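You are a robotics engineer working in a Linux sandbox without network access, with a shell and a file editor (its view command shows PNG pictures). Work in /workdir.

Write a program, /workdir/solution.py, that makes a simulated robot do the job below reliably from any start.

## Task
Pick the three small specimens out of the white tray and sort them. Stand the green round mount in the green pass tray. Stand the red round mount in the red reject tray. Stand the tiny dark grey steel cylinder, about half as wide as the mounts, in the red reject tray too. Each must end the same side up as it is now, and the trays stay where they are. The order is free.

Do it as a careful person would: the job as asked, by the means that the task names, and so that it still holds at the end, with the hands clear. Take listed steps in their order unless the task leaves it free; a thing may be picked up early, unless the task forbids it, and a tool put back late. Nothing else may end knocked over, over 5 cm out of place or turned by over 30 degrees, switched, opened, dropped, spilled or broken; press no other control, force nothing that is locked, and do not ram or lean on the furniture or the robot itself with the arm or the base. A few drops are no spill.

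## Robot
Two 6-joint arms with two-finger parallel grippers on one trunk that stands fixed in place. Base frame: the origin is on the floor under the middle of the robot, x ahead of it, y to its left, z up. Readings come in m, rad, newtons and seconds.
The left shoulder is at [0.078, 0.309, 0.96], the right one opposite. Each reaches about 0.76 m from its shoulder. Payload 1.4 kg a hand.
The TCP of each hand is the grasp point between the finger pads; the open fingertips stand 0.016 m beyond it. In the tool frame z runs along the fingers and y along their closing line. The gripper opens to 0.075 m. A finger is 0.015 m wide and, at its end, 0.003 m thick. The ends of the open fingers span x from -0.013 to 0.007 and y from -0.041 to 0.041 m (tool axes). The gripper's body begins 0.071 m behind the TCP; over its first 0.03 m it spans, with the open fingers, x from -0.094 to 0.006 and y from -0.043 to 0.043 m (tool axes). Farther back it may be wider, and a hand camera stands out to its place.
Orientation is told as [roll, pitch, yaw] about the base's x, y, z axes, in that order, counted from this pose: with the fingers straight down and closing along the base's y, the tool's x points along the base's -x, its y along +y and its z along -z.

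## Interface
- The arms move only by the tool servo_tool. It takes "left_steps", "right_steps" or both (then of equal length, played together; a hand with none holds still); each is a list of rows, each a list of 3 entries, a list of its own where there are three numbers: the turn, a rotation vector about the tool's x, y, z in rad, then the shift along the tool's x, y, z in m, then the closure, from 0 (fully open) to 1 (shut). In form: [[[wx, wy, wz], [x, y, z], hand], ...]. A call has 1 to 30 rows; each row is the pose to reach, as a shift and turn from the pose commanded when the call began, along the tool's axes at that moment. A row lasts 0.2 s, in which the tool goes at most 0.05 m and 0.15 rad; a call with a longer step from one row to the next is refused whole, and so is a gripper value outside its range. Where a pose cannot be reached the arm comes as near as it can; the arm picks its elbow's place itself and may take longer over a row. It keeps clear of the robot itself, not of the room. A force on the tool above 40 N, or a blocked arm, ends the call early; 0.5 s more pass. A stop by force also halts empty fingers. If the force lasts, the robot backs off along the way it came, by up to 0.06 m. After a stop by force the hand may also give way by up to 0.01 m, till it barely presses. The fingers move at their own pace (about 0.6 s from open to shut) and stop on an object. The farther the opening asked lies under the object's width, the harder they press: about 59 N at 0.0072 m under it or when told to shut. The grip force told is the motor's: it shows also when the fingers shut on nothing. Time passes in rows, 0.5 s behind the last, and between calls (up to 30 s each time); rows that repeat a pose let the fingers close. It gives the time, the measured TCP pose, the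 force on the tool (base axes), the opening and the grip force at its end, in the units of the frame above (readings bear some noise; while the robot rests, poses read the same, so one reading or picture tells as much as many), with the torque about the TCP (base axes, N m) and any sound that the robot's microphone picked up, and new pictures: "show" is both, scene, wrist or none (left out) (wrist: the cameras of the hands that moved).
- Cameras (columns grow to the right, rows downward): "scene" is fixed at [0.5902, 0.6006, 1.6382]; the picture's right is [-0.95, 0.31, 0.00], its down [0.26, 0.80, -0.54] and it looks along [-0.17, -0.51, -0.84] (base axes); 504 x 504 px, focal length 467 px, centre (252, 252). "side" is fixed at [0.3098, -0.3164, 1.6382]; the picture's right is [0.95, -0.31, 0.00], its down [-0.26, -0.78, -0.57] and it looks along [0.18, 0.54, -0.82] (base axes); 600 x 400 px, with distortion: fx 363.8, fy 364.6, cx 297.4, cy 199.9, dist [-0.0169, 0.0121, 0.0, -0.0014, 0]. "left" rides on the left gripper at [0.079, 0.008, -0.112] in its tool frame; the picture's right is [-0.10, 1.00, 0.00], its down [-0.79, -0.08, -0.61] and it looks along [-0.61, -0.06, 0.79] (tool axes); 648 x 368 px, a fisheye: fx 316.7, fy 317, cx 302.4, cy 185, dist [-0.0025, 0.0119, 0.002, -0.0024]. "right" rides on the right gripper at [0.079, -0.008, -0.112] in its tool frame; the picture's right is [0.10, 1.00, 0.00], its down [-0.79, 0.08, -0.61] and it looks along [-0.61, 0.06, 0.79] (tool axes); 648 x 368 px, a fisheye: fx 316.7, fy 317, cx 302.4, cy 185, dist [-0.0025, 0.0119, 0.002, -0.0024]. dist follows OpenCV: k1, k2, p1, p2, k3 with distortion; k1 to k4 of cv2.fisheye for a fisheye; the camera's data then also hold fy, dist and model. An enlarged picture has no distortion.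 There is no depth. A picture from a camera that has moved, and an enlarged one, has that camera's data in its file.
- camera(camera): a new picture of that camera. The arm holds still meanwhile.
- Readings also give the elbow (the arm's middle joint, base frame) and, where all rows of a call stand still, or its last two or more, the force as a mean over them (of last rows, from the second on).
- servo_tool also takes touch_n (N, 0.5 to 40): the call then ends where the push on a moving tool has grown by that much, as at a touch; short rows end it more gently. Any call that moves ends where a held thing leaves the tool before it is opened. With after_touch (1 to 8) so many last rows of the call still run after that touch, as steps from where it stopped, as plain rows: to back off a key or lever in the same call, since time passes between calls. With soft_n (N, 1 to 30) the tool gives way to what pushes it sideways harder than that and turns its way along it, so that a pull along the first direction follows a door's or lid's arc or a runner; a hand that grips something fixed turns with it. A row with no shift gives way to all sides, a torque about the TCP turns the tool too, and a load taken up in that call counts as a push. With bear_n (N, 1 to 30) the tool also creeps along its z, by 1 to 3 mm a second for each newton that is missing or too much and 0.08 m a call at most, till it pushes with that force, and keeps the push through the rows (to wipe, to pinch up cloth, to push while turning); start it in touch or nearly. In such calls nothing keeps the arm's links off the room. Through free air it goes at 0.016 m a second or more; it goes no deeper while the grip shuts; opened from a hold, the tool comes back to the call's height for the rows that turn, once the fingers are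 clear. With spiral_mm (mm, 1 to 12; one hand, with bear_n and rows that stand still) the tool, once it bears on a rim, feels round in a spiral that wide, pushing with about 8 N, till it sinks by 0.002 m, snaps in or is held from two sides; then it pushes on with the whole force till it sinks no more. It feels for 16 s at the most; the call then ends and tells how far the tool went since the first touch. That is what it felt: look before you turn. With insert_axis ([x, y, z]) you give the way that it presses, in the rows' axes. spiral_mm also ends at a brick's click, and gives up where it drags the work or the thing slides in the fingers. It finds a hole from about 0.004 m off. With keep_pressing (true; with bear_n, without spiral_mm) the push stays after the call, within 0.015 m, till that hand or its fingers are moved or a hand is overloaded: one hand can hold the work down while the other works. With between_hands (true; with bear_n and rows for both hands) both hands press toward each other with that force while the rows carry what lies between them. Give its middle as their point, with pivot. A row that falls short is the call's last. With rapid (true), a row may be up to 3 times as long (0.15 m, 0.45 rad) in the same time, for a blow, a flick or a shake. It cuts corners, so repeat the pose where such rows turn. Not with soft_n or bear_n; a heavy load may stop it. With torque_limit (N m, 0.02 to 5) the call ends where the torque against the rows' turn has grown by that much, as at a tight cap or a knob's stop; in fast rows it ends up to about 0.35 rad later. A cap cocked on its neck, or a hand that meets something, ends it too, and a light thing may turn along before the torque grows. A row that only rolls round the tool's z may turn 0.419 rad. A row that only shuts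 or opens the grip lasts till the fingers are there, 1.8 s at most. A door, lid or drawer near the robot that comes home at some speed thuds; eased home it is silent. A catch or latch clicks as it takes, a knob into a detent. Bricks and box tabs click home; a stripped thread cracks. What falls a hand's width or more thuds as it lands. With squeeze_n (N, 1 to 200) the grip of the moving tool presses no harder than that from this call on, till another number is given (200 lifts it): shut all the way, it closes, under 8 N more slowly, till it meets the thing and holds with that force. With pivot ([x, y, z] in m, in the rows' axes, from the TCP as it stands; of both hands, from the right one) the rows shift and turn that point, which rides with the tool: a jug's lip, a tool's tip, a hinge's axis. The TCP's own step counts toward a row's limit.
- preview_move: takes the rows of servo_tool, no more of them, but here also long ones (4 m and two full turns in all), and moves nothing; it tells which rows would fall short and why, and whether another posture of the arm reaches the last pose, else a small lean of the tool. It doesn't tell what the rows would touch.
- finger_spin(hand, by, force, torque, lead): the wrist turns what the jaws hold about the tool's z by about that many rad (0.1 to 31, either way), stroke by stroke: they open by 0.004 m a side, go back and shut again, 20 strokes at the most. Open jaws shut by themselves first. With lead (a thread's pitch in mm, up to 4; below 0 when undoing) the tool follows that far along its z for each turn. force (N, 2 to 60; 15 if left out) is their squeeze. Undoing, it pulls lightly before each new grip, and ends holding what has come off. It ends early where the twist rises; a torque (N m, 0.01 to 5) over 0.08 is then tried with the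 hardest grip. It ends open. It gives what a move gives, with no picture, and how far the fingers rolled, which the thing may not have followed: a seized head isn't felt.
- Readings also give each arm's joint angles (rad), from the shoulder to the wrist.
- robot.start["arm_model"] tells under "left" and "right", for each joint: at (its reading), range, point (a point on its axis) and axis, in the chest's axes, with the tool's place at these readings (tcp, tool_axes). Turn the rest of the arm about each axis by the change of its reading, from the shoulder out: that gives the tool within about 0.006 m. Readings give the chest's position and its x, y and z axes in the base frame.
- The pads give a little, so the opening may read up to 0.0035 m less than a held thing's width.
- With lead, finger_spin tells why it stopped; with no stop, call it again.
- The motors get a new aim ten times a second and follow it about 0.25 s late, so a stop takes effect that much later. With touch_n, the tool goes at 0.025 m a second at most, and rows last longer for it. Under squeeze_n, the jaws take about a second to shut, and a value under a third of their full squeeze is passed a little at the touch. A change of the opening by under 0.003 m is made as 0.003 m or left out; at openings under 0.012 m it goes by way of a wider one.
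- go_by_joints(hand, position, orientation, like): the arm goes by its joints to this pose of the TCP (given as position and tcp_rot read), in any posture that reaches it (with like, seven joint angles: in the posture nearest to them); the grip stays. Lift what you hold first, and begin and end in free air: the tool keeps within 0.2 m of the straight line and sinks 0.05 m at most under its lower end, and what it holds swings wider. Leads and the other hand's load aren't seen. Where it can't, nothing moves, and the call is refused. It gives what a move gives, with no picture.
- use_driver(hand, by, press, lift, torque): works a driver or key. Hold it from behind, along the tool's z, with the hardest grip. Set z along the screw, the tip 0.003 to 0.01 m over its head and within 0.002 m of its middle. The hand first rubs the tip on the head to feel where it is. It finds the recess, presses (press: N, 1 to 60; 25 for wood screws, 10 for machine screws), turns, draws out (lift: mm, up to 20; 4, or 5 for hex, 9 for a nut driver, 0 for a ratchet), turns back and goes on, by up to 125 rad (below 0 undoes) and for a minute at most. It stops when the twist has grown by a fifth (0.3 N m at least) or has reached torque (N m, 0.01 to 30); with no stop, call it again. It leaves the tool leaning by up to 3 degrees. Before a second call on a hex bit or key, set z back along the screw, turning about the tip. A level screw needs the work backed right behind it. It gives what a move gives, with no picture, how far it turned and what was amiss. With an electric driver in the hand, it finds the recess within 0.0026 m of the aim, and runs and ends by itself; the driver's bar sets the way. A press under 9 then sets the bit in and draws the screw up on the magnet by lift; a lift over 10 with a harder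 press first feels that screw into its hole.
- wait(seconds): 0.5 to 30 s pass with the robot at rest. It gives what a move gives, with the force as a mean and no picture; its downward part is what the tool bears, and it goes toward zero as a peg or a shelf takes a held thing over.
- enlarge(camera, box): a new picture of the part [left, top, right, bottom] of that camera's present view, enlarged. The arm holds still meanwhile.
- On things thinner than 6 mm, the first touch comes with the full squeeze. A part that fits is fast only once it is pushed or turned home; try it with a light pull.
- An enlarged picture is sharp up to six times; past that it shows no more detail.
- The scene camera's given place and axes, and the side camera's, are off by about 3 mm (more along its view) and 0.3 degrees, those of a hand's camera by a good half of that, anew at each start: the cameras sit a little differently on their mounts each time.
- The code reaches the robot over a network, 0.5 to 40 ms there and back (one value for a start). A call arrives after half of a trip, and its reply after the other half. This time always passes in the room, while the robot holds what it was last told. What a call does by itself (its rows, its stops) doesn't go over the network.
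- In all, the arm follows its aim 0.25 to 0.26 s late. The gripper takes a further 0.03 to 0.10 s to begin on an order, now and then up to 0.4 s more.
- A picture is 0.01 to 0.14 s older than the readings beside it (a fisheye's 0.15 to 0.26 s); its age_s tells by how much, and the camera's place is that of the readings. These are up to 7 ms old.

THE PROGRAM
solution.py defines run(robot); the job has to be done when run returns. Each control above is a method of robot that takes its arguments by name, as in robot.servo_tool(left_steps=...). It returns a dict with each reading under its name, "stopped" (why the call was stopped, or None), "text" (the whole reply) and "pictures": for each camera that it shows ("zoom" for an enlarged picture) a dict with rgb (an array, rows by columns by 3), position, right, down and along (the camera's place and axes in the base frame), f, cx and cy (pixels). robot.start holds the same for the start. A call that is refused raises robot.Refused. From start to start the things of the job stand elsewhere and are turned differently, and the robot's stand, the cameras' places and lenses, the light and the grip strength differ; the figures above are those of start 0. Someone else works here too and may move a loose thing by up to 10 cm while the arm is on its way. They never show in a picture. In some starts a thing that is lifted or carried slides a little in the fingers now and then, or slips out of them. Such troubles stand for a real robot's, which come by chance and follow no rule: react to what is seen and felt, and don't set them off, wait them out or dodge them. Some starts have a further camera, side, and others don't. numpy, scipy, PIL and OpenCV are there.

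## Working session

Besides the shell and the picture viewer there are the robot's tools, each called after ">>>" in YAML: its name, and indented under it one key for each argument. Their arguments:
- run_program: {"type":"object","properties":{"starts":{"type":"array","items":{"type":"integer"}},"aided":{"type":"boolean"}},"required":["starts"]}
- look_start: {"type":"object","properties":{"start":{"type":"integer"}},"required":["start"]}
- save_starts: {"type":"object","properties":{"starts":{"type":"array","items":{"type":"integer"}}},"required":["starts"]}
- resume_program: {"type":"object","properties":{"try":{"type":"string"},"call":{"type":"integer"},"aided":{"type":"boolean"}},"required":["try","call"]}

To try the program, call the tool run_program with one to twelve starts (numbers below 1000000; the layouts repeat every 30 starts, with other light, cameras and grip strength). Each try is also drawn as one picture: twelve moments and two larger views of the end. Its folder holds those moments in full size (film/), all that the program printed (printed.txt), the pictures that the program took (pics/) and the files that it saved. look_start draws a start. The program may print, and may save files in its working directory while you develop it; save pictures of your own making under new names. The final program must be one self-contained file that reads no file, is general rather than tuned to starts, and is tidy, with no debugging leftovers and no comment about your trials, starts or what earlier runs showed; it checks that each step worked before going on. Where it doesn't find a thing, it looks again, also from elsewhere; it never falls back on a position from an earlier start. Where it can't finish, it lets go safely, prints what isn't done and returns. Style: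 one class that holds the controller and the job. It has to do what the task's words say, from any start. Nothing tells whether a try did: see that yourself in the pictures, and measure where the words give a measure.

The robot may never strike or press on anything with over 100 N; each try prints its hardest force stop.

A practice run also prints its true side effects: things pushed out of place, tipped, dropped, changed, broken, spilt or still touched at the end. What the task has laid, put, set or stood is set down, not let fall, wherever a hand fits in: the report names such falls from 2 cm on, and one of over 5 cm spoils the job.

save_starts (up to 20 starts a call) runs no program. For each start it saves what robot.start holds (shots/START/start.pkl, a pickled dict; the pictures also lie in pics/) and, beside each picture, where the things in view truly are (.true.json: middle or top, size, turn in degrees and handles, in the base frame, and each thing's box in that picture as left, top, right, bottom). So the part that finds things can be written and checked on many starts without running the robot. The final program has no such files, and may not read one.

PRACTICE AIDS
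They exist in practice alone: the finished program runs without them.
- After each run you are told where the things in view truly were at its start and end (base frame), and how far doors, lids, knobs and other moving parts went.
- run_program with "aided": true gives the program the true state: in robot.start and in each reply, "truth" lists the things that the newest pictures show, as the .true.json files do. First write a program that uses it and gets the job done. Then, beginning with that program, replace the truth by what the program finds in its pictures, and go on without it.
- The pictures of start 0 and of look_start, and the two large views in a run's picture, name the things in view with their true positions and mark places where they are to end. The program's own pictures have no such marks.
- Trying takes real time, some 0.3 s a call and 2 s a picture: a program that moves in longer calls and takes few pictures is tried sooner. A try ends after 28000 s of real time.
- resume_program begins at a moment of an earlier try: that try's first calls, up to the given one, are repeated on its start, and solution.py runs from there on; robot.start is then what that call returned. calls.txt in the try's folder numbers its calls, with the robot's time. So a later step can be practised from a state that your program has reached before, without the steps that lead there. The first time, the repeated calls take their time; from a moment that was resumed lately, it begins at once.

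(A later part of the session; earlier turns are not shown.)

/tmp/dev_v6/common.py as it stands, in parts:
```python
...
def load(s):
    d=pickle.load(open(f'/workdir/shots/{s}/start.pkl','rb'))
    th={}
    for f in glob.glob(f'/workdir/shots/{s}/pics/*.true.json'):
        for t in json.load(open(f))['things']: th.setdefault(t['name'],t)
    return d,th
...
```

View /workdir/runs/026_start1417/film.png

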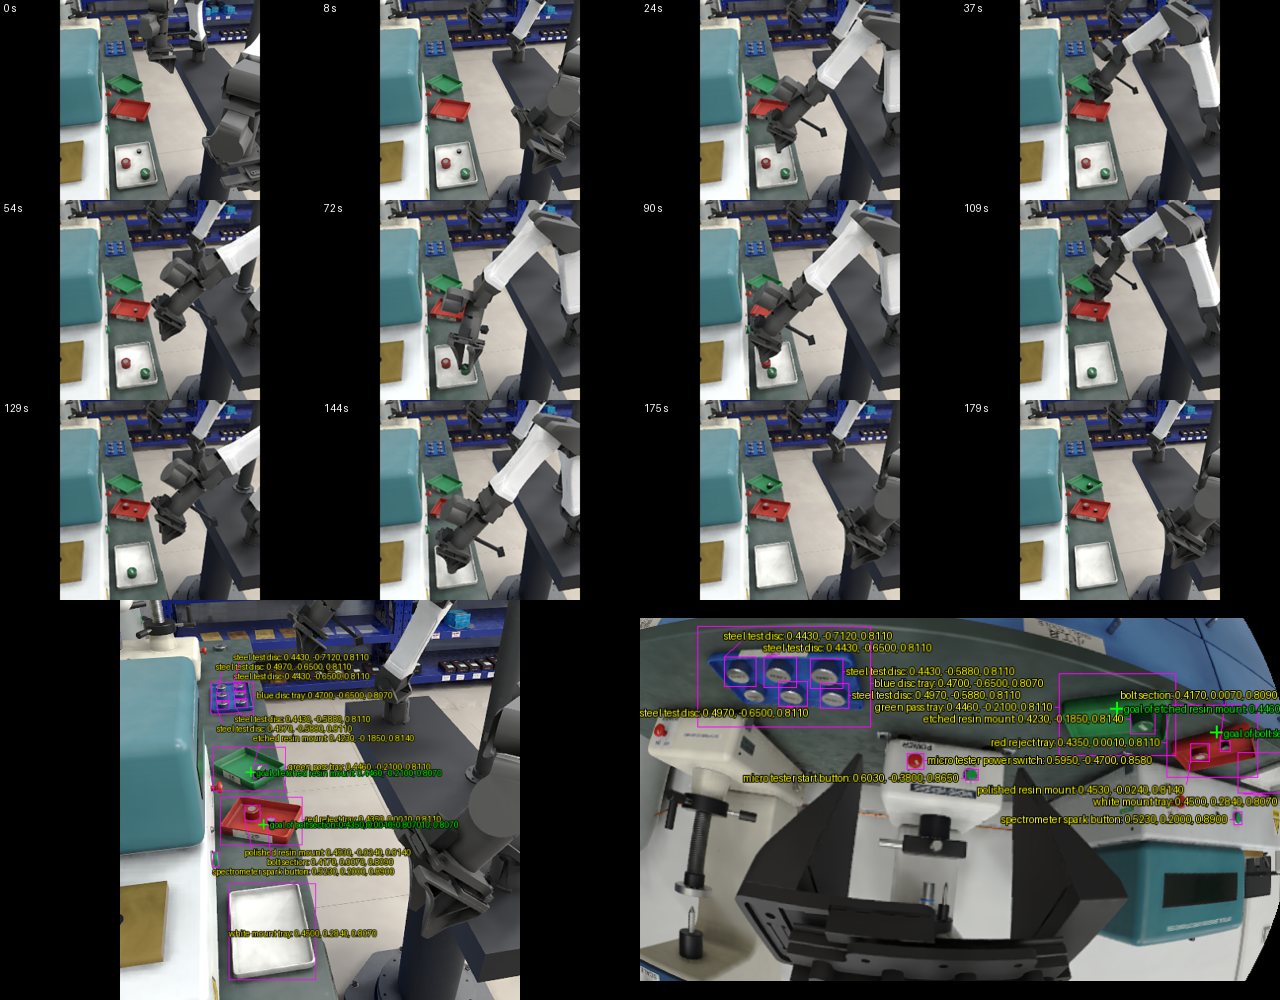

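```bash
cd /workdir/dev; ls ../runs/026_start1200/pics | tr '\n' ' ' | cut -c1-900; cat > ends.py <<'E'
# first fixed-camera zoom (white tray) and the last ones (review) of final runs
import sys,glob,json,cv2,numpy as np
rows=[]
for r in sorted(sum((glob.glob(f'../runs/{a}*') for a in sys.argv[1:]),[])):
    Z=[]
    for f in sorted(glob.glob(r+'/pics/*zoom*.png')):
        j=json.load(open(f[:-4]+'.json')); p=j.get('position') or j.get('camera',{}).get('position')
        if p[2]>1.2: Z.append((f,p[1]>0))
    sc=[f for f,s in Z if s]; pick=[Z[0][0]]+sc[-3:]
    ims=[cv2.resize(cv2.imread(f),(190,190),interpolation=cv2.INTER_AREA) for f in pick]
    while len(ims)<4: ims.append(np.zeros_like(ims[0]))
    cv2.putText(ims[0],r.split('start')[1],(3,14),0,.5,(0,255,255),1); rows.append(np.hstack(ims))
if len(rows)%2: rows.append(np.zeros_like(rows[0]))
cv2.imwrite('a.png',np.vstack([np.hstack(rows[i:i+2]) for i in range(0,len(rows),2)]))
E
python3 ends.py 026
```

```text
000_left.json 000_left.png 000_right.json 000_right.png 000_scene.json 000_scene.png 000_side.json 000_side.png 004_scene.json 004_scene.png 005_side.json 005_side.png 006_zoom.json 006_zoom.png 007_scene.json 007_scene.png 008_side.json 008_side.png 009_scene.json 009_scene.png 010_side.json 010_side.png 013_zoom.json 013_zoom.png 014_left.json 014_left.png 018_zoom.json 018_zoom.png 024_zoom.json 024_zoom.png 033_left.json 033_left.png 048_zoom.json 048_zoom.png 050_left.json 050_left.png 054_zoom.json 054_zoom.png 060_zoom.json 060_zoom.png 073_left.json 073_left.png 086_zoom.json 086_zoom.png 089_left.json 089_left.png 092_zoom.json 092_zoom.png 098_zoom.json 098_zoom.png 110_left.json 110_left.png 124_zoom.json 124_zoom.png 128_scene.json 128_scene.png 129_side.json 129_side.png 130_scene.json 130_scene.png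 131_side.json 131_side.png 132_zoom.json 132_zoom.png 133_zoom.json 133_zoom
```

View /workdir/dev/a.png

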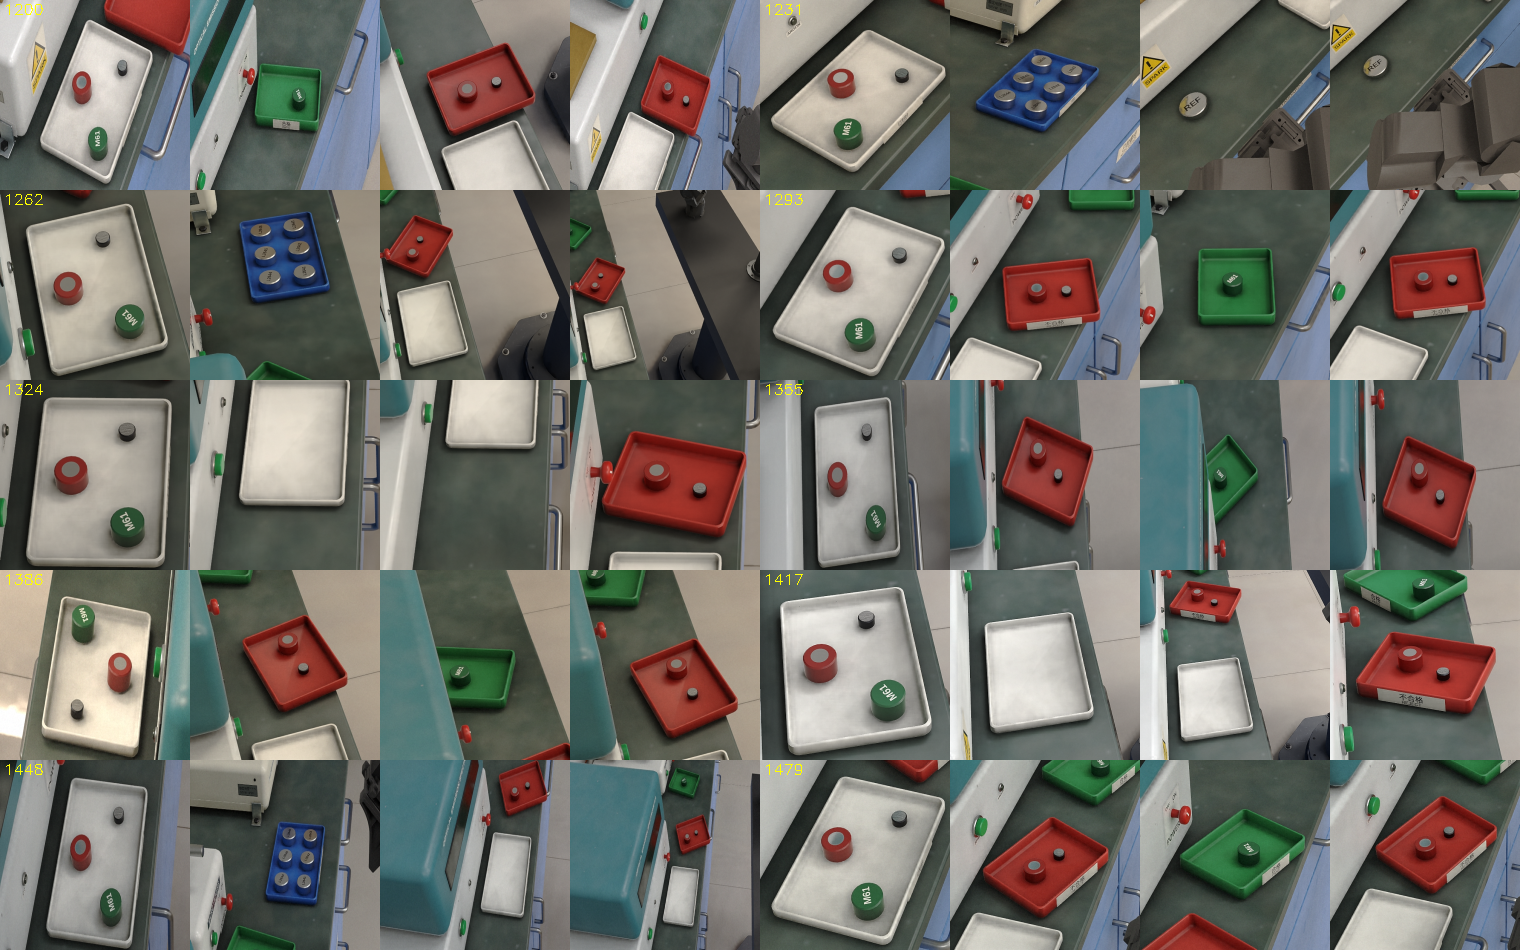

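>>> run_program:
  starts: [2110,2141,2172,2203,2234,2265,2296,2327,2358,2389]

```text
start 2110: the program ran to its end; ended at 143 s after 114 calls; force stops 0; side effects: none; picture: runs/027_start2110/film.png
truly, at the start (base frame, m): etched resin mount middle [0.423, 0.112, 0.814], turned -61.0 degrees; green pass tray middle [0.448, -0.453, 0.811], turned -122.0 degrees; polished resin mount middle [0.477, 0.06, 0.814], turned -101.0 degrees; red reject tray middle [0.435, -0.131, 0.811], turned -163.0 degrees; bolt section middle [0.43, 0.01, 0.809], turned 180.0 degrees; spectrometer power switch middle [0.515, -0.07, 0.885], turned to 0.0 degrees (shut 0.0, open 70.0); spectrometer setting sample middle [0.47, 0.38, 0.807], turned -100.0 degrees; white mount tray middle [0.45, 0.06, 0.807], turned -90.0 degrees; micro tester start button middle [0.603, -0.43, 0.865], slid to -0.0 (shut 0.0, open 0.003); spectrometer spark button middle [0.523, 0.15, 0.89], slid to -0.0 (shut 0.0, open 0.003); third hardness bench drawer middle [0.54, -0.36, 0.665], slid to 0.0 (shut 0.0, open 0.38); micro tester power switch middle [0.595, -0.52, 0.858], turned to 0.0 degrees (shut 0.0, open 70.0); second hardness bench drawer middle [0.54, 0.26, 0.665], slid to 0.0 (shut 0.0, open 0.38)
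truly, at the end (base frame, m): etched resin mount middle [0.452, -0.456, 0.814], turned -124.0 degrees; green pass tray middle [0.448, -0.453, 0.811], turned -122.0 degrees; polished resin mount middle [0.46, -0.12, 0.814], turned -101.0 degrees; red reject tray middle [0.435, -0.133, 0.811], turned -163.0 degrees; bolt section middle [0.411, -0.139, 0.809], turned -179.0 degrees; spectrometer setting sample middle [0.47, 0.38, 0.807], turned -100.0 degrees; steel test disc middle [0.443, -0.638, 0.811], turned -93.0 degrees; steel test disc middle [0.497, -0.638, 0.811], turned -106.0 degrees; steel test disc middle [0.443, -0.7, 0.811], turned -109.0 degrees; micro tester start button middle [0.603, -0.43, 0.865], slid to -0.0 (shut 0.0, open 0.003); micro tester power switch middle [0.595, -0.52, 0.858], turned to 0.0 degrees (shut 0.0, open 70.0); blue disc tray middle [0.47, -0.7, 0.807], turned -90.0 degrees; steel test disc middle [0.497, -0.7, 0.811], turned -110.0 degrees; steel test disc middle [0.443, -0.762, 0.811], turned -90.0 degrees; spectrometer spark button middle [0.523, 0.15, 0.89], slid to -0.0 (shut 0.0, open 0.003); third hardness bench drawer middle [0.54, -0.36, 0.665], slid to 0.0 (shut 0.0, open 0.38)
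truly, parts that move: spectrometer power switch turns from 0 (shut) to 70 (open) degrees: 0 at the start, 0 to 0 on the way, 0 at the end; micro tester start button slides from 0 (shut) to 3 (open) mm: -0 at the start, -0 to -0 on the way, -0 at the end; spectrometer spark button slides from 0 (shut) to 3 (open) mm: -0 at the start, -0 to -0 on the way, -0 at the end; third hardness bench drawer slides from 0 (shut) to 380 (open) mm: 0 at the start, 0 to 0 on the way, 0 at the end; micro tester power switch turns from 0 (shut) to 70 (open) degrees: 0 at the start, 0 to 0 on the way, 0 at the end; second hardness bench drawer slides from 0 (shut) to 380 (open) mm: 0 at the start, 0 to 0 on the way, 0 at the end

start 2141: the program ran to its end; ended at 142 s after 121 calls; force stops 0; side effects: none; picture: runs/027_start2141/film.png
truly, at the start (base frame, m): etched resin mount middle [0.423, 0.075, 0.814], turned -61.0 degrees; green pass tray middle [0.428, -0.37, 0.811], turned 92.0 degrees; polished resin mount middle [0.477, 0.023, 0.814], turned -101.0 degrees; red reject tray middle [0.429, -0.189, 0.811], turned 15.0 degrees; bolt section middle [0.43, -0.027, 0.809], turned 180.0 degrees; spectrometer setting sample middle [0.47, 0.343, 0.807], turned -100.0 degrees; spectrometer power switch middle [0.515, -0.12, 0.885], turned to 0.0 degrees (shut 0.0, open 70.0); white mount tray middle [0.45, 0.023, 0.807], turned -90.0 degrees; spectrometer spark button middle [0.523, 0.1, 0.89], slid to -0.0 (shut 0.0, open 0.003); microscope picture button middle [0.603, 0.68, 0.865], slid to -0.0 (shut 0.0, open 0.003); second hardness bench drawer middle [0.54, 0.21, 0.665], slid to 0.0 (shut 0.0, open 0.38)
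truly, at the end (base frame, m): etched resin mount middle [0.434, -0.372, 0.814], turned -122.0 degrees; green pass tray middle [0.428, -0.37, 0.811], turned 92.0 degrees; polished resin mount middle [0.452, -0.177, 0.814], turned -102.0 degrees; red reject tray middle [0.429, -0.189, 0.811], turned 15.0 degrees; bolt section middle [0.403, -0.197, 0.809], turned 179.0 degrees; spectrometer setting sample middle [0.47, 0.343, 0.807], turned -100.0 degrees; steel test disc middle [0.443, -0.688, 0.811], turned -93.0 degrees; micro tester start button middle [0.603, -0.48, 0.865], slid to -0.0 (shut 0.0, open 0.003); micro tester power switch middle [0.595, -0.57, 0.858], turned to 0.0 degrees (shut 0.0, open 70.0); steel test disc middle [0.497, -0.688, 0.811], turned -106.0 degrees; steel test disc middle [0.443, -0.75, 0.811], turned -109.0 degrees; blue disc tray middle [0.47, -0.75, 0.807], turned -90.0 degrees; spectrometer power switch middle [0.515, -0.12, 0.885], turned to 0.0 degrees (shut 0.0, open 70.0); microscope picture button middle [0.603, 0.68, 0.865], slid to -0.0 (shut 0.0, open 0.003); third hardness bench drawer middle [0.54, -0.41, 0.665], slid to 0.0 (shut 0.0, open 0.38); steel test disc middle [0.497, -0.75, 0.811], turned -110.0 degrees
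truly, parts that move: spectrometer power switch turns from 0 (shut) to 70 (open) degrees: 0 at the start, 0 to 0 on the way, 0 at the end; spectrometer spark button slides from 0 (shut) to 3 (open) mm: -0 at the start, -0 to -0 on the way, -0 at the end; microscope picture button slides from 0 (shut) to 3 (open) mm: -0 at the start, -0 to -0 on the way, -0 at the end; second hardness bench drawer slides from 0 (shut) to 380 (open) mm: 0 at the start, 0 to 0 on the way, 0 at the end; micro tester start button slides from 0 (shut) to 3 (open) mm: -0 at the start, -0 to -0 on the way, -0 at the end; micro tester power switch turns from 0 (shut) to 70 (open) degrees: 0 at the start, 0 to 0 on the way, 0 at the end; third hardness bench drawer slides from 0 (shut) to 380 (open) mm: 0 at the start, 0 to 0 on the way, 0 at the end; diamond plunger slides from 0 (shut) to 35 (open) mm: 0 at the start, 0 to 0 on the way, 0 at the end

start 2172: the program ran to its end; ended at 142 s after 117 calls; force stops 0; side effects: none; picture: runs/027_start2172/film.png
truly, at the start (base frame, m): etched resin mount middle [0.423, 0.341, 0.814], turned -61.0 degrees; green pass tray middle [0.452, -0.204, 0.811], turned 32.0 degrees; polished resin mount middle [0.477, 0.289, 0.814], turned -101.0 degrees; red reject tray middle [0.435, 0.091, 0.811], turned 76.0 degrees; bolt section middle [0.43, 0.239, 0.809], turned 180.0 degrees; spectrometer power switch middle [0.515, -0.07, 0.885], turned to 0.0 degrees (shut 0.0, open 70.0); spectrometer spark button middle [0.523, 0.15, 0.89], slid to -0.0 (shut 0.0, open 0.003); spectrometer setting sample middle [0.47, 0.609, 0.807], turned -100.0 degrees; white mount tray middle [0.45, 0.289, 0.807], turned -90.0 degrees
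truly, at the end (base frame, m): etched resin mount middle [0.443, -0.195, 0.814], turned -62.0 degrees; green pass tray middle [0.452, -0.204, 0.811], turned 32.0 degrees; polished resin mount middle [0.448, 0.106, 0.814], turned -101.0 degrees; red reject tray middle [0.435, 0.091, 0.811], turned 76.0 degrees; bolt section middle [0.427, 0.066, 0.809], turned -180.0 degrees; white mount tray middle [0.45, 0.289, 0.807], turned -90.0 degrees; steel test disc middle [0.443, -0.638, 0.811], turned -93.0 degrees; spectrometer setting sample middle [0.47, 0.609, 0.807], turned -100.0 degrees; steel test disc middle [0.497, -0.638, 0.811], turned -106.0 degrees; micro tester start button middle [0.603, -0.43, 0.865], slid to -0.0 (shut 0.0, open 0.003); micro tester power switch middle [0.595, -0.52, 0.858], turned to 0.0 degrees (shut 0.0, open 70.0); steel test disc middle [0.443, -0.7, 0.811], turned -109.0 degrees; blue disc tray middle [0.47, -0.7, 0.807], turned -90.0 degrees; steel test disc middle [0.497, -0.7, 0.811], turned -110.0 degrees; spectrometer spark button middle [0.523, 0.15, 0.89], slid to -0.0 (shut 0.0, open 0.003); steel test disc middle [0.443, -0.762, 0.811], turned -90.0 degrees
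truly, parts that move: spectrometer power switch turns from 0 (shut) to 70 (open) degrees: 0 at the start, 0 to 0 on the way, 0 at the end; spectrometer spark button slides from 0 (shut) to 3 (open) mm: -0 at the start, -0 to -0 on the way, -0 at the end; microscope picture button slides from 0 (shut) to 3 (open) mm: -0 at the start, -0 to -0 on the way, -0 at the end; micro tester start button slides from 0 (shut) to 3 (open) mm: -0 at the start, -0 to -0 on the way, -0 at the end; micro tester power switch turns from 0 (shut) to 70 (open) degrees: 0 at the start, 0 to 0 on the way, 0 at the end; second hardness bench drawer slides from 0 (shut) to 380 (open) mm: 0 at the start, 0 to 0 on the way, 0 at the end; third hardness bench drawer slides from 0 (shut) to 380 (open) mm: 0 at the start, 0 to 0 on the way, 0 at the end

start 2203: the program ran to its end; ended at 140 s after 115 calls; force stops 0; side effects: none; picture: runs/027_start2203/film.png
truly, at the start (base frame, m): etched resin mount middle [0.423, 0.372, 0.814], turned -61.0 degrees; green pass tray middle [0.429, -0.055, 0.811], turned 84.0 degrees; polished resin mount middle [0.477, 0.32, 0.814], turned -101.0 degrees; red reject tray middle [0.446, 0.111, 0.811], turned 6.0 degrees; bolt section middle [0.43, 0.27, 0.809], turned 180.0 degrees; white mount tray middle [0.45, 0.32, 0.807], turned -90.0 degrees; spectrometer power switch middle [0.515, -0.07, 0.885], turned to 0.0 degrees (shut 0.0, open 70.0); spectrometer spark button middle [0.523, 0.15, 0.89], slid to -0.0 (shut 0.0, open 0.003); spectrometer setting sample middle [0.47, 0.64, 0.807], turned -100.0 degrees; second hardness bench drawer middle [0.54, 0.26, 0.665], slid to 0.0 (shut 0.0, open 0.38)
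truly, at the end (base frame, m): etched resin mount middle [0.427, -0.058, 0.814], turned -16.0 degrees; green pass tray middle [0.429, -0.055, 0.811], turned 84.0 degrees; polished resin mount middle [0.469, 0.108, 0.814], turned -101.0 degrees; red reject tray middle [0.446, 0.111, 0.811], turned 6.0 degrees; bolt section middle [0.419, 0.107, 0.809], turned 180.0 degrees; white mount tray middle [0.45, 0.32, 0.807], turned -90.0 degrees; steel test disc middle [0.443, -0.638, 0.811], turned -93.0 degrees; spectrometer setting sample middle [0.47, 0.64, 0.807], turned -100.0 degrees; steel test disc middle [0.497, -0.638, 0.811], turned -106.0 degrees; steel test disc middle [0.443, -0.7, 0.811], turned -109.0 degrees; micro tester start button middle [0.603, -0.43, 0.865], slid to -0.0 (shut 0.0, open 0.003); micro tester power switch middle [0.595, -0.52, 0.858], turned to 0.0 degrees (shut 0.0, open 70.0); blue disc tray middle [0.47, -0.7, 0.807], turned -90.0 degrees; steel test disc middle [0.497, -0.7, 0.811], turned -110.0 degrees; steel test disc middle [0.443, -0.762, 0.811], turned -90.0 degrees; spectrometer spark button middle [0.523, 0.15, 0.89], slid to -0.0 (shut 0.0, open 0.003)
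truly, parts that move: spectrometer power switch turns from 0 (shut) to 70 (open) degrees: 0 at the start, 0 to 0 on the way, 0 at the end; spectrometer spark button slides from 0 (shut) to 3 (open) mm: -0 at the start, -0 to -0 on the way, -0 at the end; second hardness bench drawer slides from 0 (shut) to 380 (open) mm: 0 at the start, 0 to 0 on the way, 0 at the end; microscope picture button slides from 0 (shut) to 3 (open) mm: -0 at the start, -0 to -0 on the way, -0 at the end; micro tester start button slides from 0 (shut) to 3 (open) mm: -0 at the start, -0 to -0 on the way, -0 at the end; micro tester power switch turns from 0 (shut) to 70 (open) degrees: 0 at the start, 0 to 0 on the way, 0 at the end; third hardness bench drawer slides from 0 (shut) to 380 (open) mm: 0 at the start, 0 to 0 on the way, 0 at the end

start 2234: the program ran to its end; ended at 178 s after 137 calls; force stops 0; side effects: none; picture: runs/027_start2234/film.png
truly, at the start (base frame, m): etched resin mount middle [0.423, 0.118, 0.814], turned -61.0 degrees; green pass tray middle [0.452, -0.342, 0.811], turned -15.0 degrees; polished resin mount middle [0.477, 0.066, 0.814], turned -101.0 degrees; red reject tray middle [0.431, -0.141, 0.811], turned 100.0 degrees; bolt section middle [0.43, 0.016, 0.809], turned 180.0 degrees; spectrometer setting sample middle [0.47, 0.386, 0.807], turned -100.0 degrees; spectrometer power switch middle [0.515, -0.12, 0.885], turned to 0.0 degrees (shut 0.0, open 70.0); white mount tray middle [0.45, 0.066, 0.807], turned -90.0 degrees; micro tester start button middle [0.603, -0.48, 0.865], slid to -0.0 (shut 0.0, open 0.003); spectrometer spark button middle [0.523, 0.1, 0.89], slid to -0.0 (shut 0.0, open 0.003); microscope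 picture button middle [0.603, 0.68, 0.865], slid to -0.0 (shut 0.0, open 0.003)
truly, at the end (base frame, m): etched resin mount middle [0.455, -0.343, 0.814], turned -78.0 degrees; green pass tray middle [0.452, -0.342, 0.811], turned -15.0 degrees; polished resin mount middle [0.436, -0.168, 0.814], turned -101.0 degrees; red reject tray middle [0.431, -0.141, 0.811], turned 100.0 degrees; bolt section middle [0.425, -0.118, 0.809], turned -180.0 degrees; spectrometer setting sample middle [0.47, 0.386, 0.807], turned -100.0 degrees; steel test disc middle [0.443, -0.688, 0.811], turned -93.0 degrees; micro tester start button middle [0.603, -0.48, 0.865], slid to -0.0 (shut 0.0, open 0.003); micro tester power switch middle [0.595, -0.57, 0.858], turned to 0.0 degrees (shut 0.0, open 70.0); steel test disc middle [0.497, -0.688, 0.811], turned -106.0 degrees; steel test disc middle [0.443, -0.75, 0.811], turned -109.0 degrees; blue disc tray middle [0.47, -0.75, 0.807], turned -90.0 degrees; steel test disc middle [0.497, -0.75, 0.811], turned -110.0 degrees; third hardness bench drawer middle [0.54, -0.41, 0.665], slid to 0.0 (shut 0.0, open 0.38); spectrometer power switch middle [0.515, -0.12, 0.885], turned to 0.0 degrees (shut 0.0, open 70.0); microscope picture button middle [0.603, 0.68, 0.865], slid to -0.0 (shut 0.0, open 0.003)
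truly, parts that move: spectrometer power switch turns from 0 (shut) to 70 (open) degrees: 0 at the start, 0 to 0 on the way, 0 at the end; micro tester start button slides from 0 (shut) to 3 (open) mm: -0 at the start, -0 to -0 on the way, -0 at the end; spectrometer spark button slides from 0 (shut) to 3 (open) mm: -0 at the start, -0 to -0 on the way, -0 at the end; microscope picture button slides from 0 (shut) to 3 (open) mm: -0 at the start, -0 to -0 on the way, -0 at the end; micro tester power switch turns from 0 (shut) to 70 (open) degrees: 0 at the start, 0 to 0 on the way, 0 at the end; third hardness bench drawer slides from 0 (shut) to 380 (open) mm: 0 at the start, 0 to 0 on the way, 0 at the end; second hardness bench drawer slides from 0 (shut) to 380 (open) mm: 0 at the start, 0 to 0 on the way, 0 at the end; spark stand clamp lever turns from -4 (shut) to 100 (open) degrees: 100 at the start, 100 to 100 on the way, 100 at the end
Trouble: the right hand was stopped (stopped in row 4 (right hand): the held thing left the tool; the commanded pose is now the measured one).

start 2265: the program ran to its end; ended at 159 s after 126 calls; force stops 0; side effects: none; picture: runs/027_start2265/film.png
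truly, at the start (base frame, m): etched resin mount middle [0.473, 0.399, 0.814], turned -61.0 degrees; green pass tray middle [0.49, -0.089, 0.811], turned -93.0 degrees; polished resin mount middle [0.527, 0.347, 0.814], turned -101.0 degrees; red reject tray middle [0.507, 0.086, 0.811], turned 106.0 degrees; bolt section middle [0.48, 0.297, 0.809], turned 180.0 degrees; spectrometer power switch middle [0.565, -0.07, 0.885], turned to 0.0 degrees (shut 0.0, open 70.0); spectrometer spark button middle [0.573, 0.15, 0.89], slid to -0.0 (shut 0.0, open 0.003); spectrometer setting sample middle [0.52, 0.667, 0.807], turned -100.0 degrees; white mount tray middle [0.5, 0.347, 0.807], turned -90.0 degrees
truly, at the end (base frame, m): etched resin mount middle [0.491, -0.093, 0.814], turned -31.0 degrees; green pass tray middle [0.49, -0.089, 0.811], turned -93.0 degrees; polished resin mount middle [0.509, 0.053, 0.814], turned -102.0 degrees; red reject tray middle [0.507, 0.086, 0.811], turned 106.0 degrees; bolt section middle [0.506, 0.103, 0.809], turned 167.0 degrees; white mount tray middle [0.5, 0.347, 0.807], turned -90.0 degrees; steel test disc middle [0.493, -0.638, 0.811], turned -93.0 degrees; spectrometer setting sample middle [0.52, 0.667, 0.807], turned -100.0 degrees; steel test disc middle [0.547, -0.638, 0.811], turned -106.0 degrees; steel test disc middle [0.493, -0.7, 0.811], turned -109.0 degrees; blue disc tray middle [0.52, -0.7, 0.807], turned -90.0 degrees; micro tester power switch middle [0.645, -0.52, 0.858], turned to 0.0 degrees (shut 0.0, open 70.0); micro tester start button middle [0.653, -0.43, 0.865], slid to -0.0 (shut 0.0, open 0.003); steel test disc middle [0.547, -0.7, 0.811], turned -110.0 degrees; steel test disc middle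 [0.493, -0.762, 0.811], turned -90.0 degrees; spectrometer spark button middle [0.573, 0.15, 0.89], slid to -0.0 (shut 0.0, open 0.003)
truly, parts that move: spectrometer power switch turns from 0 (shut) to 70 (open) degrees: 0 at the start, 0 to 0 on the way, 0 at the end; spectrometer spark button slides from 0 (shut) to 3 (open) mm: -0 at the start, -0 to -0 on the way, -0 at the end; micro tester start button slides from 0 (shut) to 3 (open) mm: -0 at the start, -0 to -0 on the way, -0 at the end; micro tester power switch turns from 0 (shut) to 70 (open) degrees: 0 at the start, 0 to 0 on the way, 0 at the end; second hardness bench drawer slides from 0 (shut) to 380 (open) mm: 0 at the start, 0 to 0 on the way, 0 at the end; spark stand clamp lever turns from -4 (shut) to 100 (open) degrees: 100 at the start, 100 to 100 on the way, 100 at the end; microscope picture button slides from 0 (shut) to 3 (open) mm: -0 at the start, -0 to -0 on the way, -0 at the end; microscope focus dial turns from 0 (shut) to 240 (open) degrees: 0 at the start, 0 to 0 on the way, 0 at the end
Trouble: the steel cylinder is not where it was.

start 2296: the program ran to its end; ended at 141 s after 115 calls; force stops 0; side effects: none; picture: runs/027_start2296/film.png
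truly, at the start (base frame, m): etched resin mount middle [0.423, 0.387, 0.814], turned -61.0 degrees; green pass tray middle [0.445, -0.131, 0.811], turned -37.0 degrees; polished resin mount middle [0.477, 0.335, 0.814], turned -101.0 degrees; red reject tray middle [0.432, 0.135, 0.811], turned -130.0 degrees; bolt section middle [0.43, 0.285, 0.809], turned 180.0 degrees; spectrometer power switch middle [0.515, -0.02, 0.885], turned to 0.0 degrees (shut 0.0, open 70.0); spectrometer spark button middle [0.523, 0.2, 0.89], slid to -0.0 (shut 0.0, open 0.003); spectrometer setting sample middle [0.47, 0.655, 0.807], turned -100.0 degrees; white mount tray middle [0.45, 0.335, 0.807], turned -90.0 degrees
truly, at the end (base frame, m): etched resin mount middle [0.444, -0.136, 0.814], turned -46.0 degrees; green pass tray middle [0.445, -0.131, 0.811], turned -37.0 degrees; polished resin mount middle [0.442, 0.15, 0.814], turned -101.0 degrees; red reject tray middle [0.432, 0.135, 0.811], turned -130.0 degrees; bolt section middle [0.424, 0.111, 0.809], turned 180.0 degrees; white mount tray middle [0.45, 0.335, 0.807], turned -90.0 degrees; steel test disc middle [0.443, -0.588, 0.811], turned -93.0 degrees; steel test disc middle [0.443, -0.65, 0.811], turned -109.0 degrees; steel test disc middle [0.497, -0.588, 0.811], turned -106.0 degrees; spectrometer setting sample middle [0.47, 0.655, 0.807], turned -100.0 degrees; blue disc tray middle [0.47, -0.65, 0.807], turned -90.0 degrees; steel test disc middle [0.497, -0.65, 0.811], turned -110.0 degrees; micro tester power switch middle [0.595, -0.47, 0.858], turned to 0.0 degrees (shut 0.0, open 70.0); steel test disc middle [0.443, -0.712, 0.811], turned -90.0 degrees; micro tester start button middle [0.603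, -0.38, 0.865], slid to -0.0 (shut 0.0, open 0.003); spectrometer spark button middle [0.523, 0.2, 0.89], slid to -0.0 (shut 0.0, open 0.003)
truly, parts that move: spectrometer power switch turns from 0 (shut) to 70 (open) degrees: 0 at the start, 0 to 0 on the way, 0 at the end; spectrometer spark button slides from 0 (shut) to 3 (open) mm: -0 at the start, -0 to -0 on the way, -0 at the end; second hardness bench drawer slides from 0 (shut) to 380 (open) mm: 0 at the start, 0 to 0 on the way, 0 at the end; micro tester power switch turns from 0 (shut) to 70 (open) degrees: 0 at the start, 0 to 0 on the way, 0 at the end; micro tester start button slides from 0 (shut) to 3 (open) mm: -0 at the start, -0 to -0 on the way, -0 at the end; third hardness bench drawer slides from 0 (shut) to 380 (open) mm: 0 at the start, 0 to 0 on the way, 0 at the end

start 2327: the program ran to its end; ended at 162 s after 139 calls; force stops 0; side effects: none; picture: runs/027_start2327/film.png
truly, at the start (base frame, m): etched resin mount middle [0.523, 0.256, 0.814], turned -61.0 degrees; green pass tray middle [0.551, -0.139, 0.811], turned 3.0 degrees; polished resin mount middle [0.577, 0.204, 0.814], turned -101.0 degrees; red reject tray middle [0.54, 0.023, 0.811], turned 100.0 degrees; bolt section middle [0.53, 0.154, 0.809], turned 180.0 degrees; spectrometer power switch middle [0.615, -0.12, 0.885], turned to 0.0 degrees (shut 0.0, open 70.0); spectrometer setting sample middle [0.57, 0.524, 0.807], turned -100.0 degrees; spectrometer spark button middle [0.623, 0.1, 0.89], slid to -0.0 (shut 0.0, open 0.003); white mount tray middle [0.55, 0.204, 0.807], turned -90.0 degrees
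truly, at the end (base frame, m): etched resin mount middle [0.524, -0.131, 0.814], turned -47.0 degrees; green pass tray middle [0.551, -0.139, 0.811], turned 3.0 degrees; polished resin mount middle [0.539, -0.011, 0.814], turned -102.0 degrees; red reject tray middle [0.54, 0.023, 0.811], turned 100.0 degrees; bolt section middle [0.533, 0.036, 0.809], turned 121.0 degrees; spectrometer setting sample middle [0.57, 0.524, 0.807], turned -100.0 degrees; steel test disc middle [0.543, -0.688, 0.811], turned -93.0 degrees; white mount tray middle [0.55, 0.204, 0.807], turned -90.0 degrees; steel test disc middle [0.597, -0.688, 0.811], turned -106.0 degrees; steel test disc middle [0.543, -0.75, 0.811], turned -109.0 degrees; micro tester start button middle [0.703, -0.48, 0.865], slid to -0.0 (shut 0.0, open 0.003)
truly, parts that move: spectrometer power switch turns from 0 (shut) to 70 (open) degrees: 0 at the start, 0 to 0 on the way, 0 at the end; spectrometer spark button slides from 0 (shut) to 3 (open) mm: -0 at the start, -0 to -0 on the way, -0 at the end; micro tester start button slides from 0 (shut) to 3 (open) mm: -0 at the start, -0 to -0 on the way, -0 at the end; second hardness bench drawer slides from 0 (shut) to 380 (open) mm: 0 at the start, 0 to 0 on the way, 0 at the end; spark stand clamp lever turns from -4 (shut) to 100 (open) degrees: 100 at the start, 100 to 100 on the way, 100 at the end; third hardness bench drawer slides from 0 (shut) to 380 (open) mm: 0 at the start, 0 to 0 on the way, 0 at the end
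Trouble: the steel cylinder is not where it was.

start 2358: the program ran to its end; ended at 145 s after 118 calls; force stops 0; side effects: none; picture: runs/027_start2358/film.png
truly, at the start (base frame, m): etched resin mount middle [0.473, 0.377, 0.814], turned -61.0 degrees; green pass tray middle [0.481, -0.066, 0.811], turned -121.0 degrees; polished resin mount middle [0.527, 0.325, 0.814], turned -101.0 degrees; red reject tray middle [0.491, 0.138, 0.811], turned -85.0 degrees; bolt section middle [0.48, 0.275, 0.809], turned -180.0 degrees; spectrometer power switch middle [0.565, -0.07, 0.885], turned to 0.0 degrees (shut 0.0, open 70.0); spectrometer spark button middle [0.573, 0.15, 0.89], slid to -0.0 (shut 0.0, open 0.003); spectrometer setting sample middle [0.52, 0.645, 0.807], turned -100.0 degrees; white mount tray middle [0.5, 0.325, 0.807], turned -90.0 degrees
truly, at the end (base frame, m): etched resin mount middle [0.477, -0.072, 0.814], turned -62.0 degrees; green pass tray middle [0.481, -0.066, 0.811], turned -121.0 degrees; polished resin mount middle [0.491, 0.105, 0.814], turned -102.0 degrees; red reject tray middle [0.491, 0.138, 0.811], turned -85.0 degrees; bolt section middle [0.495, 0.154, 0.809], turned 180.0 degrees; white mount tray middle [0.5, 0.325, 0.807], turned -90.0 degrees; steel test disc middle [0.493, -0.638, 0.811], turned -93.0 degrees; spectrometer setting sample middle [0.52, 0.645, 0.807], turned -100.0 degrees; steel test disc middle [0.547, -0.638, 0.811], turned -106.0 degrees; steel test disc middle [0.493, -0.7, 0.811], turned -109.0 degrees; micro tester start button middle [0.653, -0.43, 0.865], slid to -0.0 (shut 0.0, open 0.003); micro tester power switch middle [0.645, -0.52, 0.858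], turned to 0.0 degrees (shut 0.0, open 70.0); blue disc tray middle [0.52, -0.7, 0.807], turned -90.0 degrees; steel test disc middle [0.547, -0.7, 0.811], turned -110.0 degrees; steel test disc middle [0.493, -0.762, 0.811], turned -90.0 degrees; spectrometer spark button middle [0.573, 0.15, 0.89], slid to -0.0 (shut 0.0, open 0.003)
truly, parts that move: spectrometer power switch turns from 0 (shut) to 70 (open) degrees: 0 at the start, 0 to 0 on the way, 0 at the end; spectrometer spark button slides from 0 (shut) to 3 (open) mm: -0 at the start, -0 to -0 on the way, -0 at the end; micro tester start button slides from 0 (shut) to 3 (open) mm: -0 at the start, -0 to -0 on the way, -0 at the end; micro tester power switch turns from 0 (shut) to 70 (open) degrees: 0 at the start, 0 to 0 on the way, 0 at the end; second hardness bench drawer slides from 0 (shut) to 380 (open) mm: 0 at the start, 0 to 0 on the way, 0 at the end; microscope picture button slides from 0 (shut) to 3 (open) mm: -0 at the start, -0 to -0 on the way, -0 at the end; third hardness bench drawer slides from 0 (shut) to 380 (open) mm: 0 at the start, 0 to 0 on the way, 0 at the end; spark stand clamp lever turns from -4 (shut) to 100 (open) degrees: 100 at the start, 100 to 100 on the way, 100 at the end

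start 2389: the program ran to its end; ended at 136 s after 114 calls; force stops 0; side effects: none; picture: runs/027_start2389/film.png
truly, at the start (base frame, m): etched resin mount middle [0.473, 0.437, 0.814], turned -61.0 degrees; green pass tray middle [0.488, 0.022, 0.811], turned -102.0 degrees; polished resin mount middle [0.527, 0.385, 0.814], turned -101.0 degrees; red reject tray middle [0.507, 0.199, 0.811], turned 99.0 degrees; bolt section middle [0.48, 0.335, 0.809], turned 180.0 degrees; spectrometer power switch middle [0.565, -0.02, 0.885], turned to 0.0 degrees (shut 0.0, open 70.0); spectrometer spark button middle [0.573, 0.2, 0.89], slid to -0.0 (shut 0.0, open 0.003); white mount tray middle [0.5, 0.385, 0.807], turned -90.0 degrees; spectrometer setting sample middle [0.52, 0.705, 0.807], turned -100.0 degrees
truly, at the end (base frame, m): etched resin mount middle [0.489, 0.016, 0.814], turned -16.0 degrees; green pass tray middle [0.488, 0.022, 0.811], turned -102.0 degrees; polished resin mount middle [0.508, 0.165, 0.814], turned -102.0 degrees; red reject tray middle [0.507, 0.199, 0.811], turned 99.0 degrees; bolt section middle [0.503, 0.217, 0.809], turned 180.0 degrees; white mount tray middle [0.5, 0.385, 0.807], turned -90.0 degrees; steel test disc middle [0.493, -0.588, 0.811], turned -93.0 degrees; steel test disc middle [0.493, -0.65, 0.811], turned -109.0 degrees; steel test disc middle [0.547, -0.588, 0.811], turned -106.0 degrees; blue disc tray middle [0.52, -0.65, 0.807], turned -90.0 degrees; steel test disc middle [0.547, -0.65, 0.811], turned -110.0 degrees; steel test disc middle [0.493, -0.712, 0.811], turned -90.0 degrees; spectrometer spark button middle [0.573, 0.2, 0.89], slid to -0.0 (shut 0.0, open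 0.003); spectrometer setting sample middle [0.52, 0.705, 0.807], turned -100.0 degrees; micro tester power switch middle [0.645, -0.47, 0.858], turned to 0.0 degrees (shut 0.0, open 70.0); micro tester start button middle [0.653, -0.38, 0.865], slid to -0.0 (shut 0.0, open 0.003)
truly, parts that move: spectrometer power switch turns from 0 (shut) to 70 (open) degrees: 0 at the start, 0 to 0 on the way, 0 at the end; spectrometer spark button slides from 0 (shut) to 3 (open) mm: -0 at the start, -0 to -0 on the way, -0 at the end; micro tester power switch turns from 0 (shut) to 70 (open) degrees: 0 at the start, 0 to 0 on the way, 0 at the end; micro tester start button slides from 0 (shut) to 3 (open) mm: -0 at the start, -0 to -0 on the way, -0 at the end; second hardness bench drawer slides from 0 (shut) to 380 (open) mm: 0 at the start, 0 to 0 on the way, 0 at the end; microscope picture button slides from 0 (shut) to 3 (open) mm: -0 at the start, -0 to -0 on the way, -0 at the end; third hardness bench drawer slides from 0 (shut) to 380 (open) mm: 0 at the start, 0 to 0 on the way, 0 at the end; spark stand clamp lever turns from -4 (shut) to 100 (open) degrees: 100 at the start, 100 to 100 on the way, 100 at the end
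```

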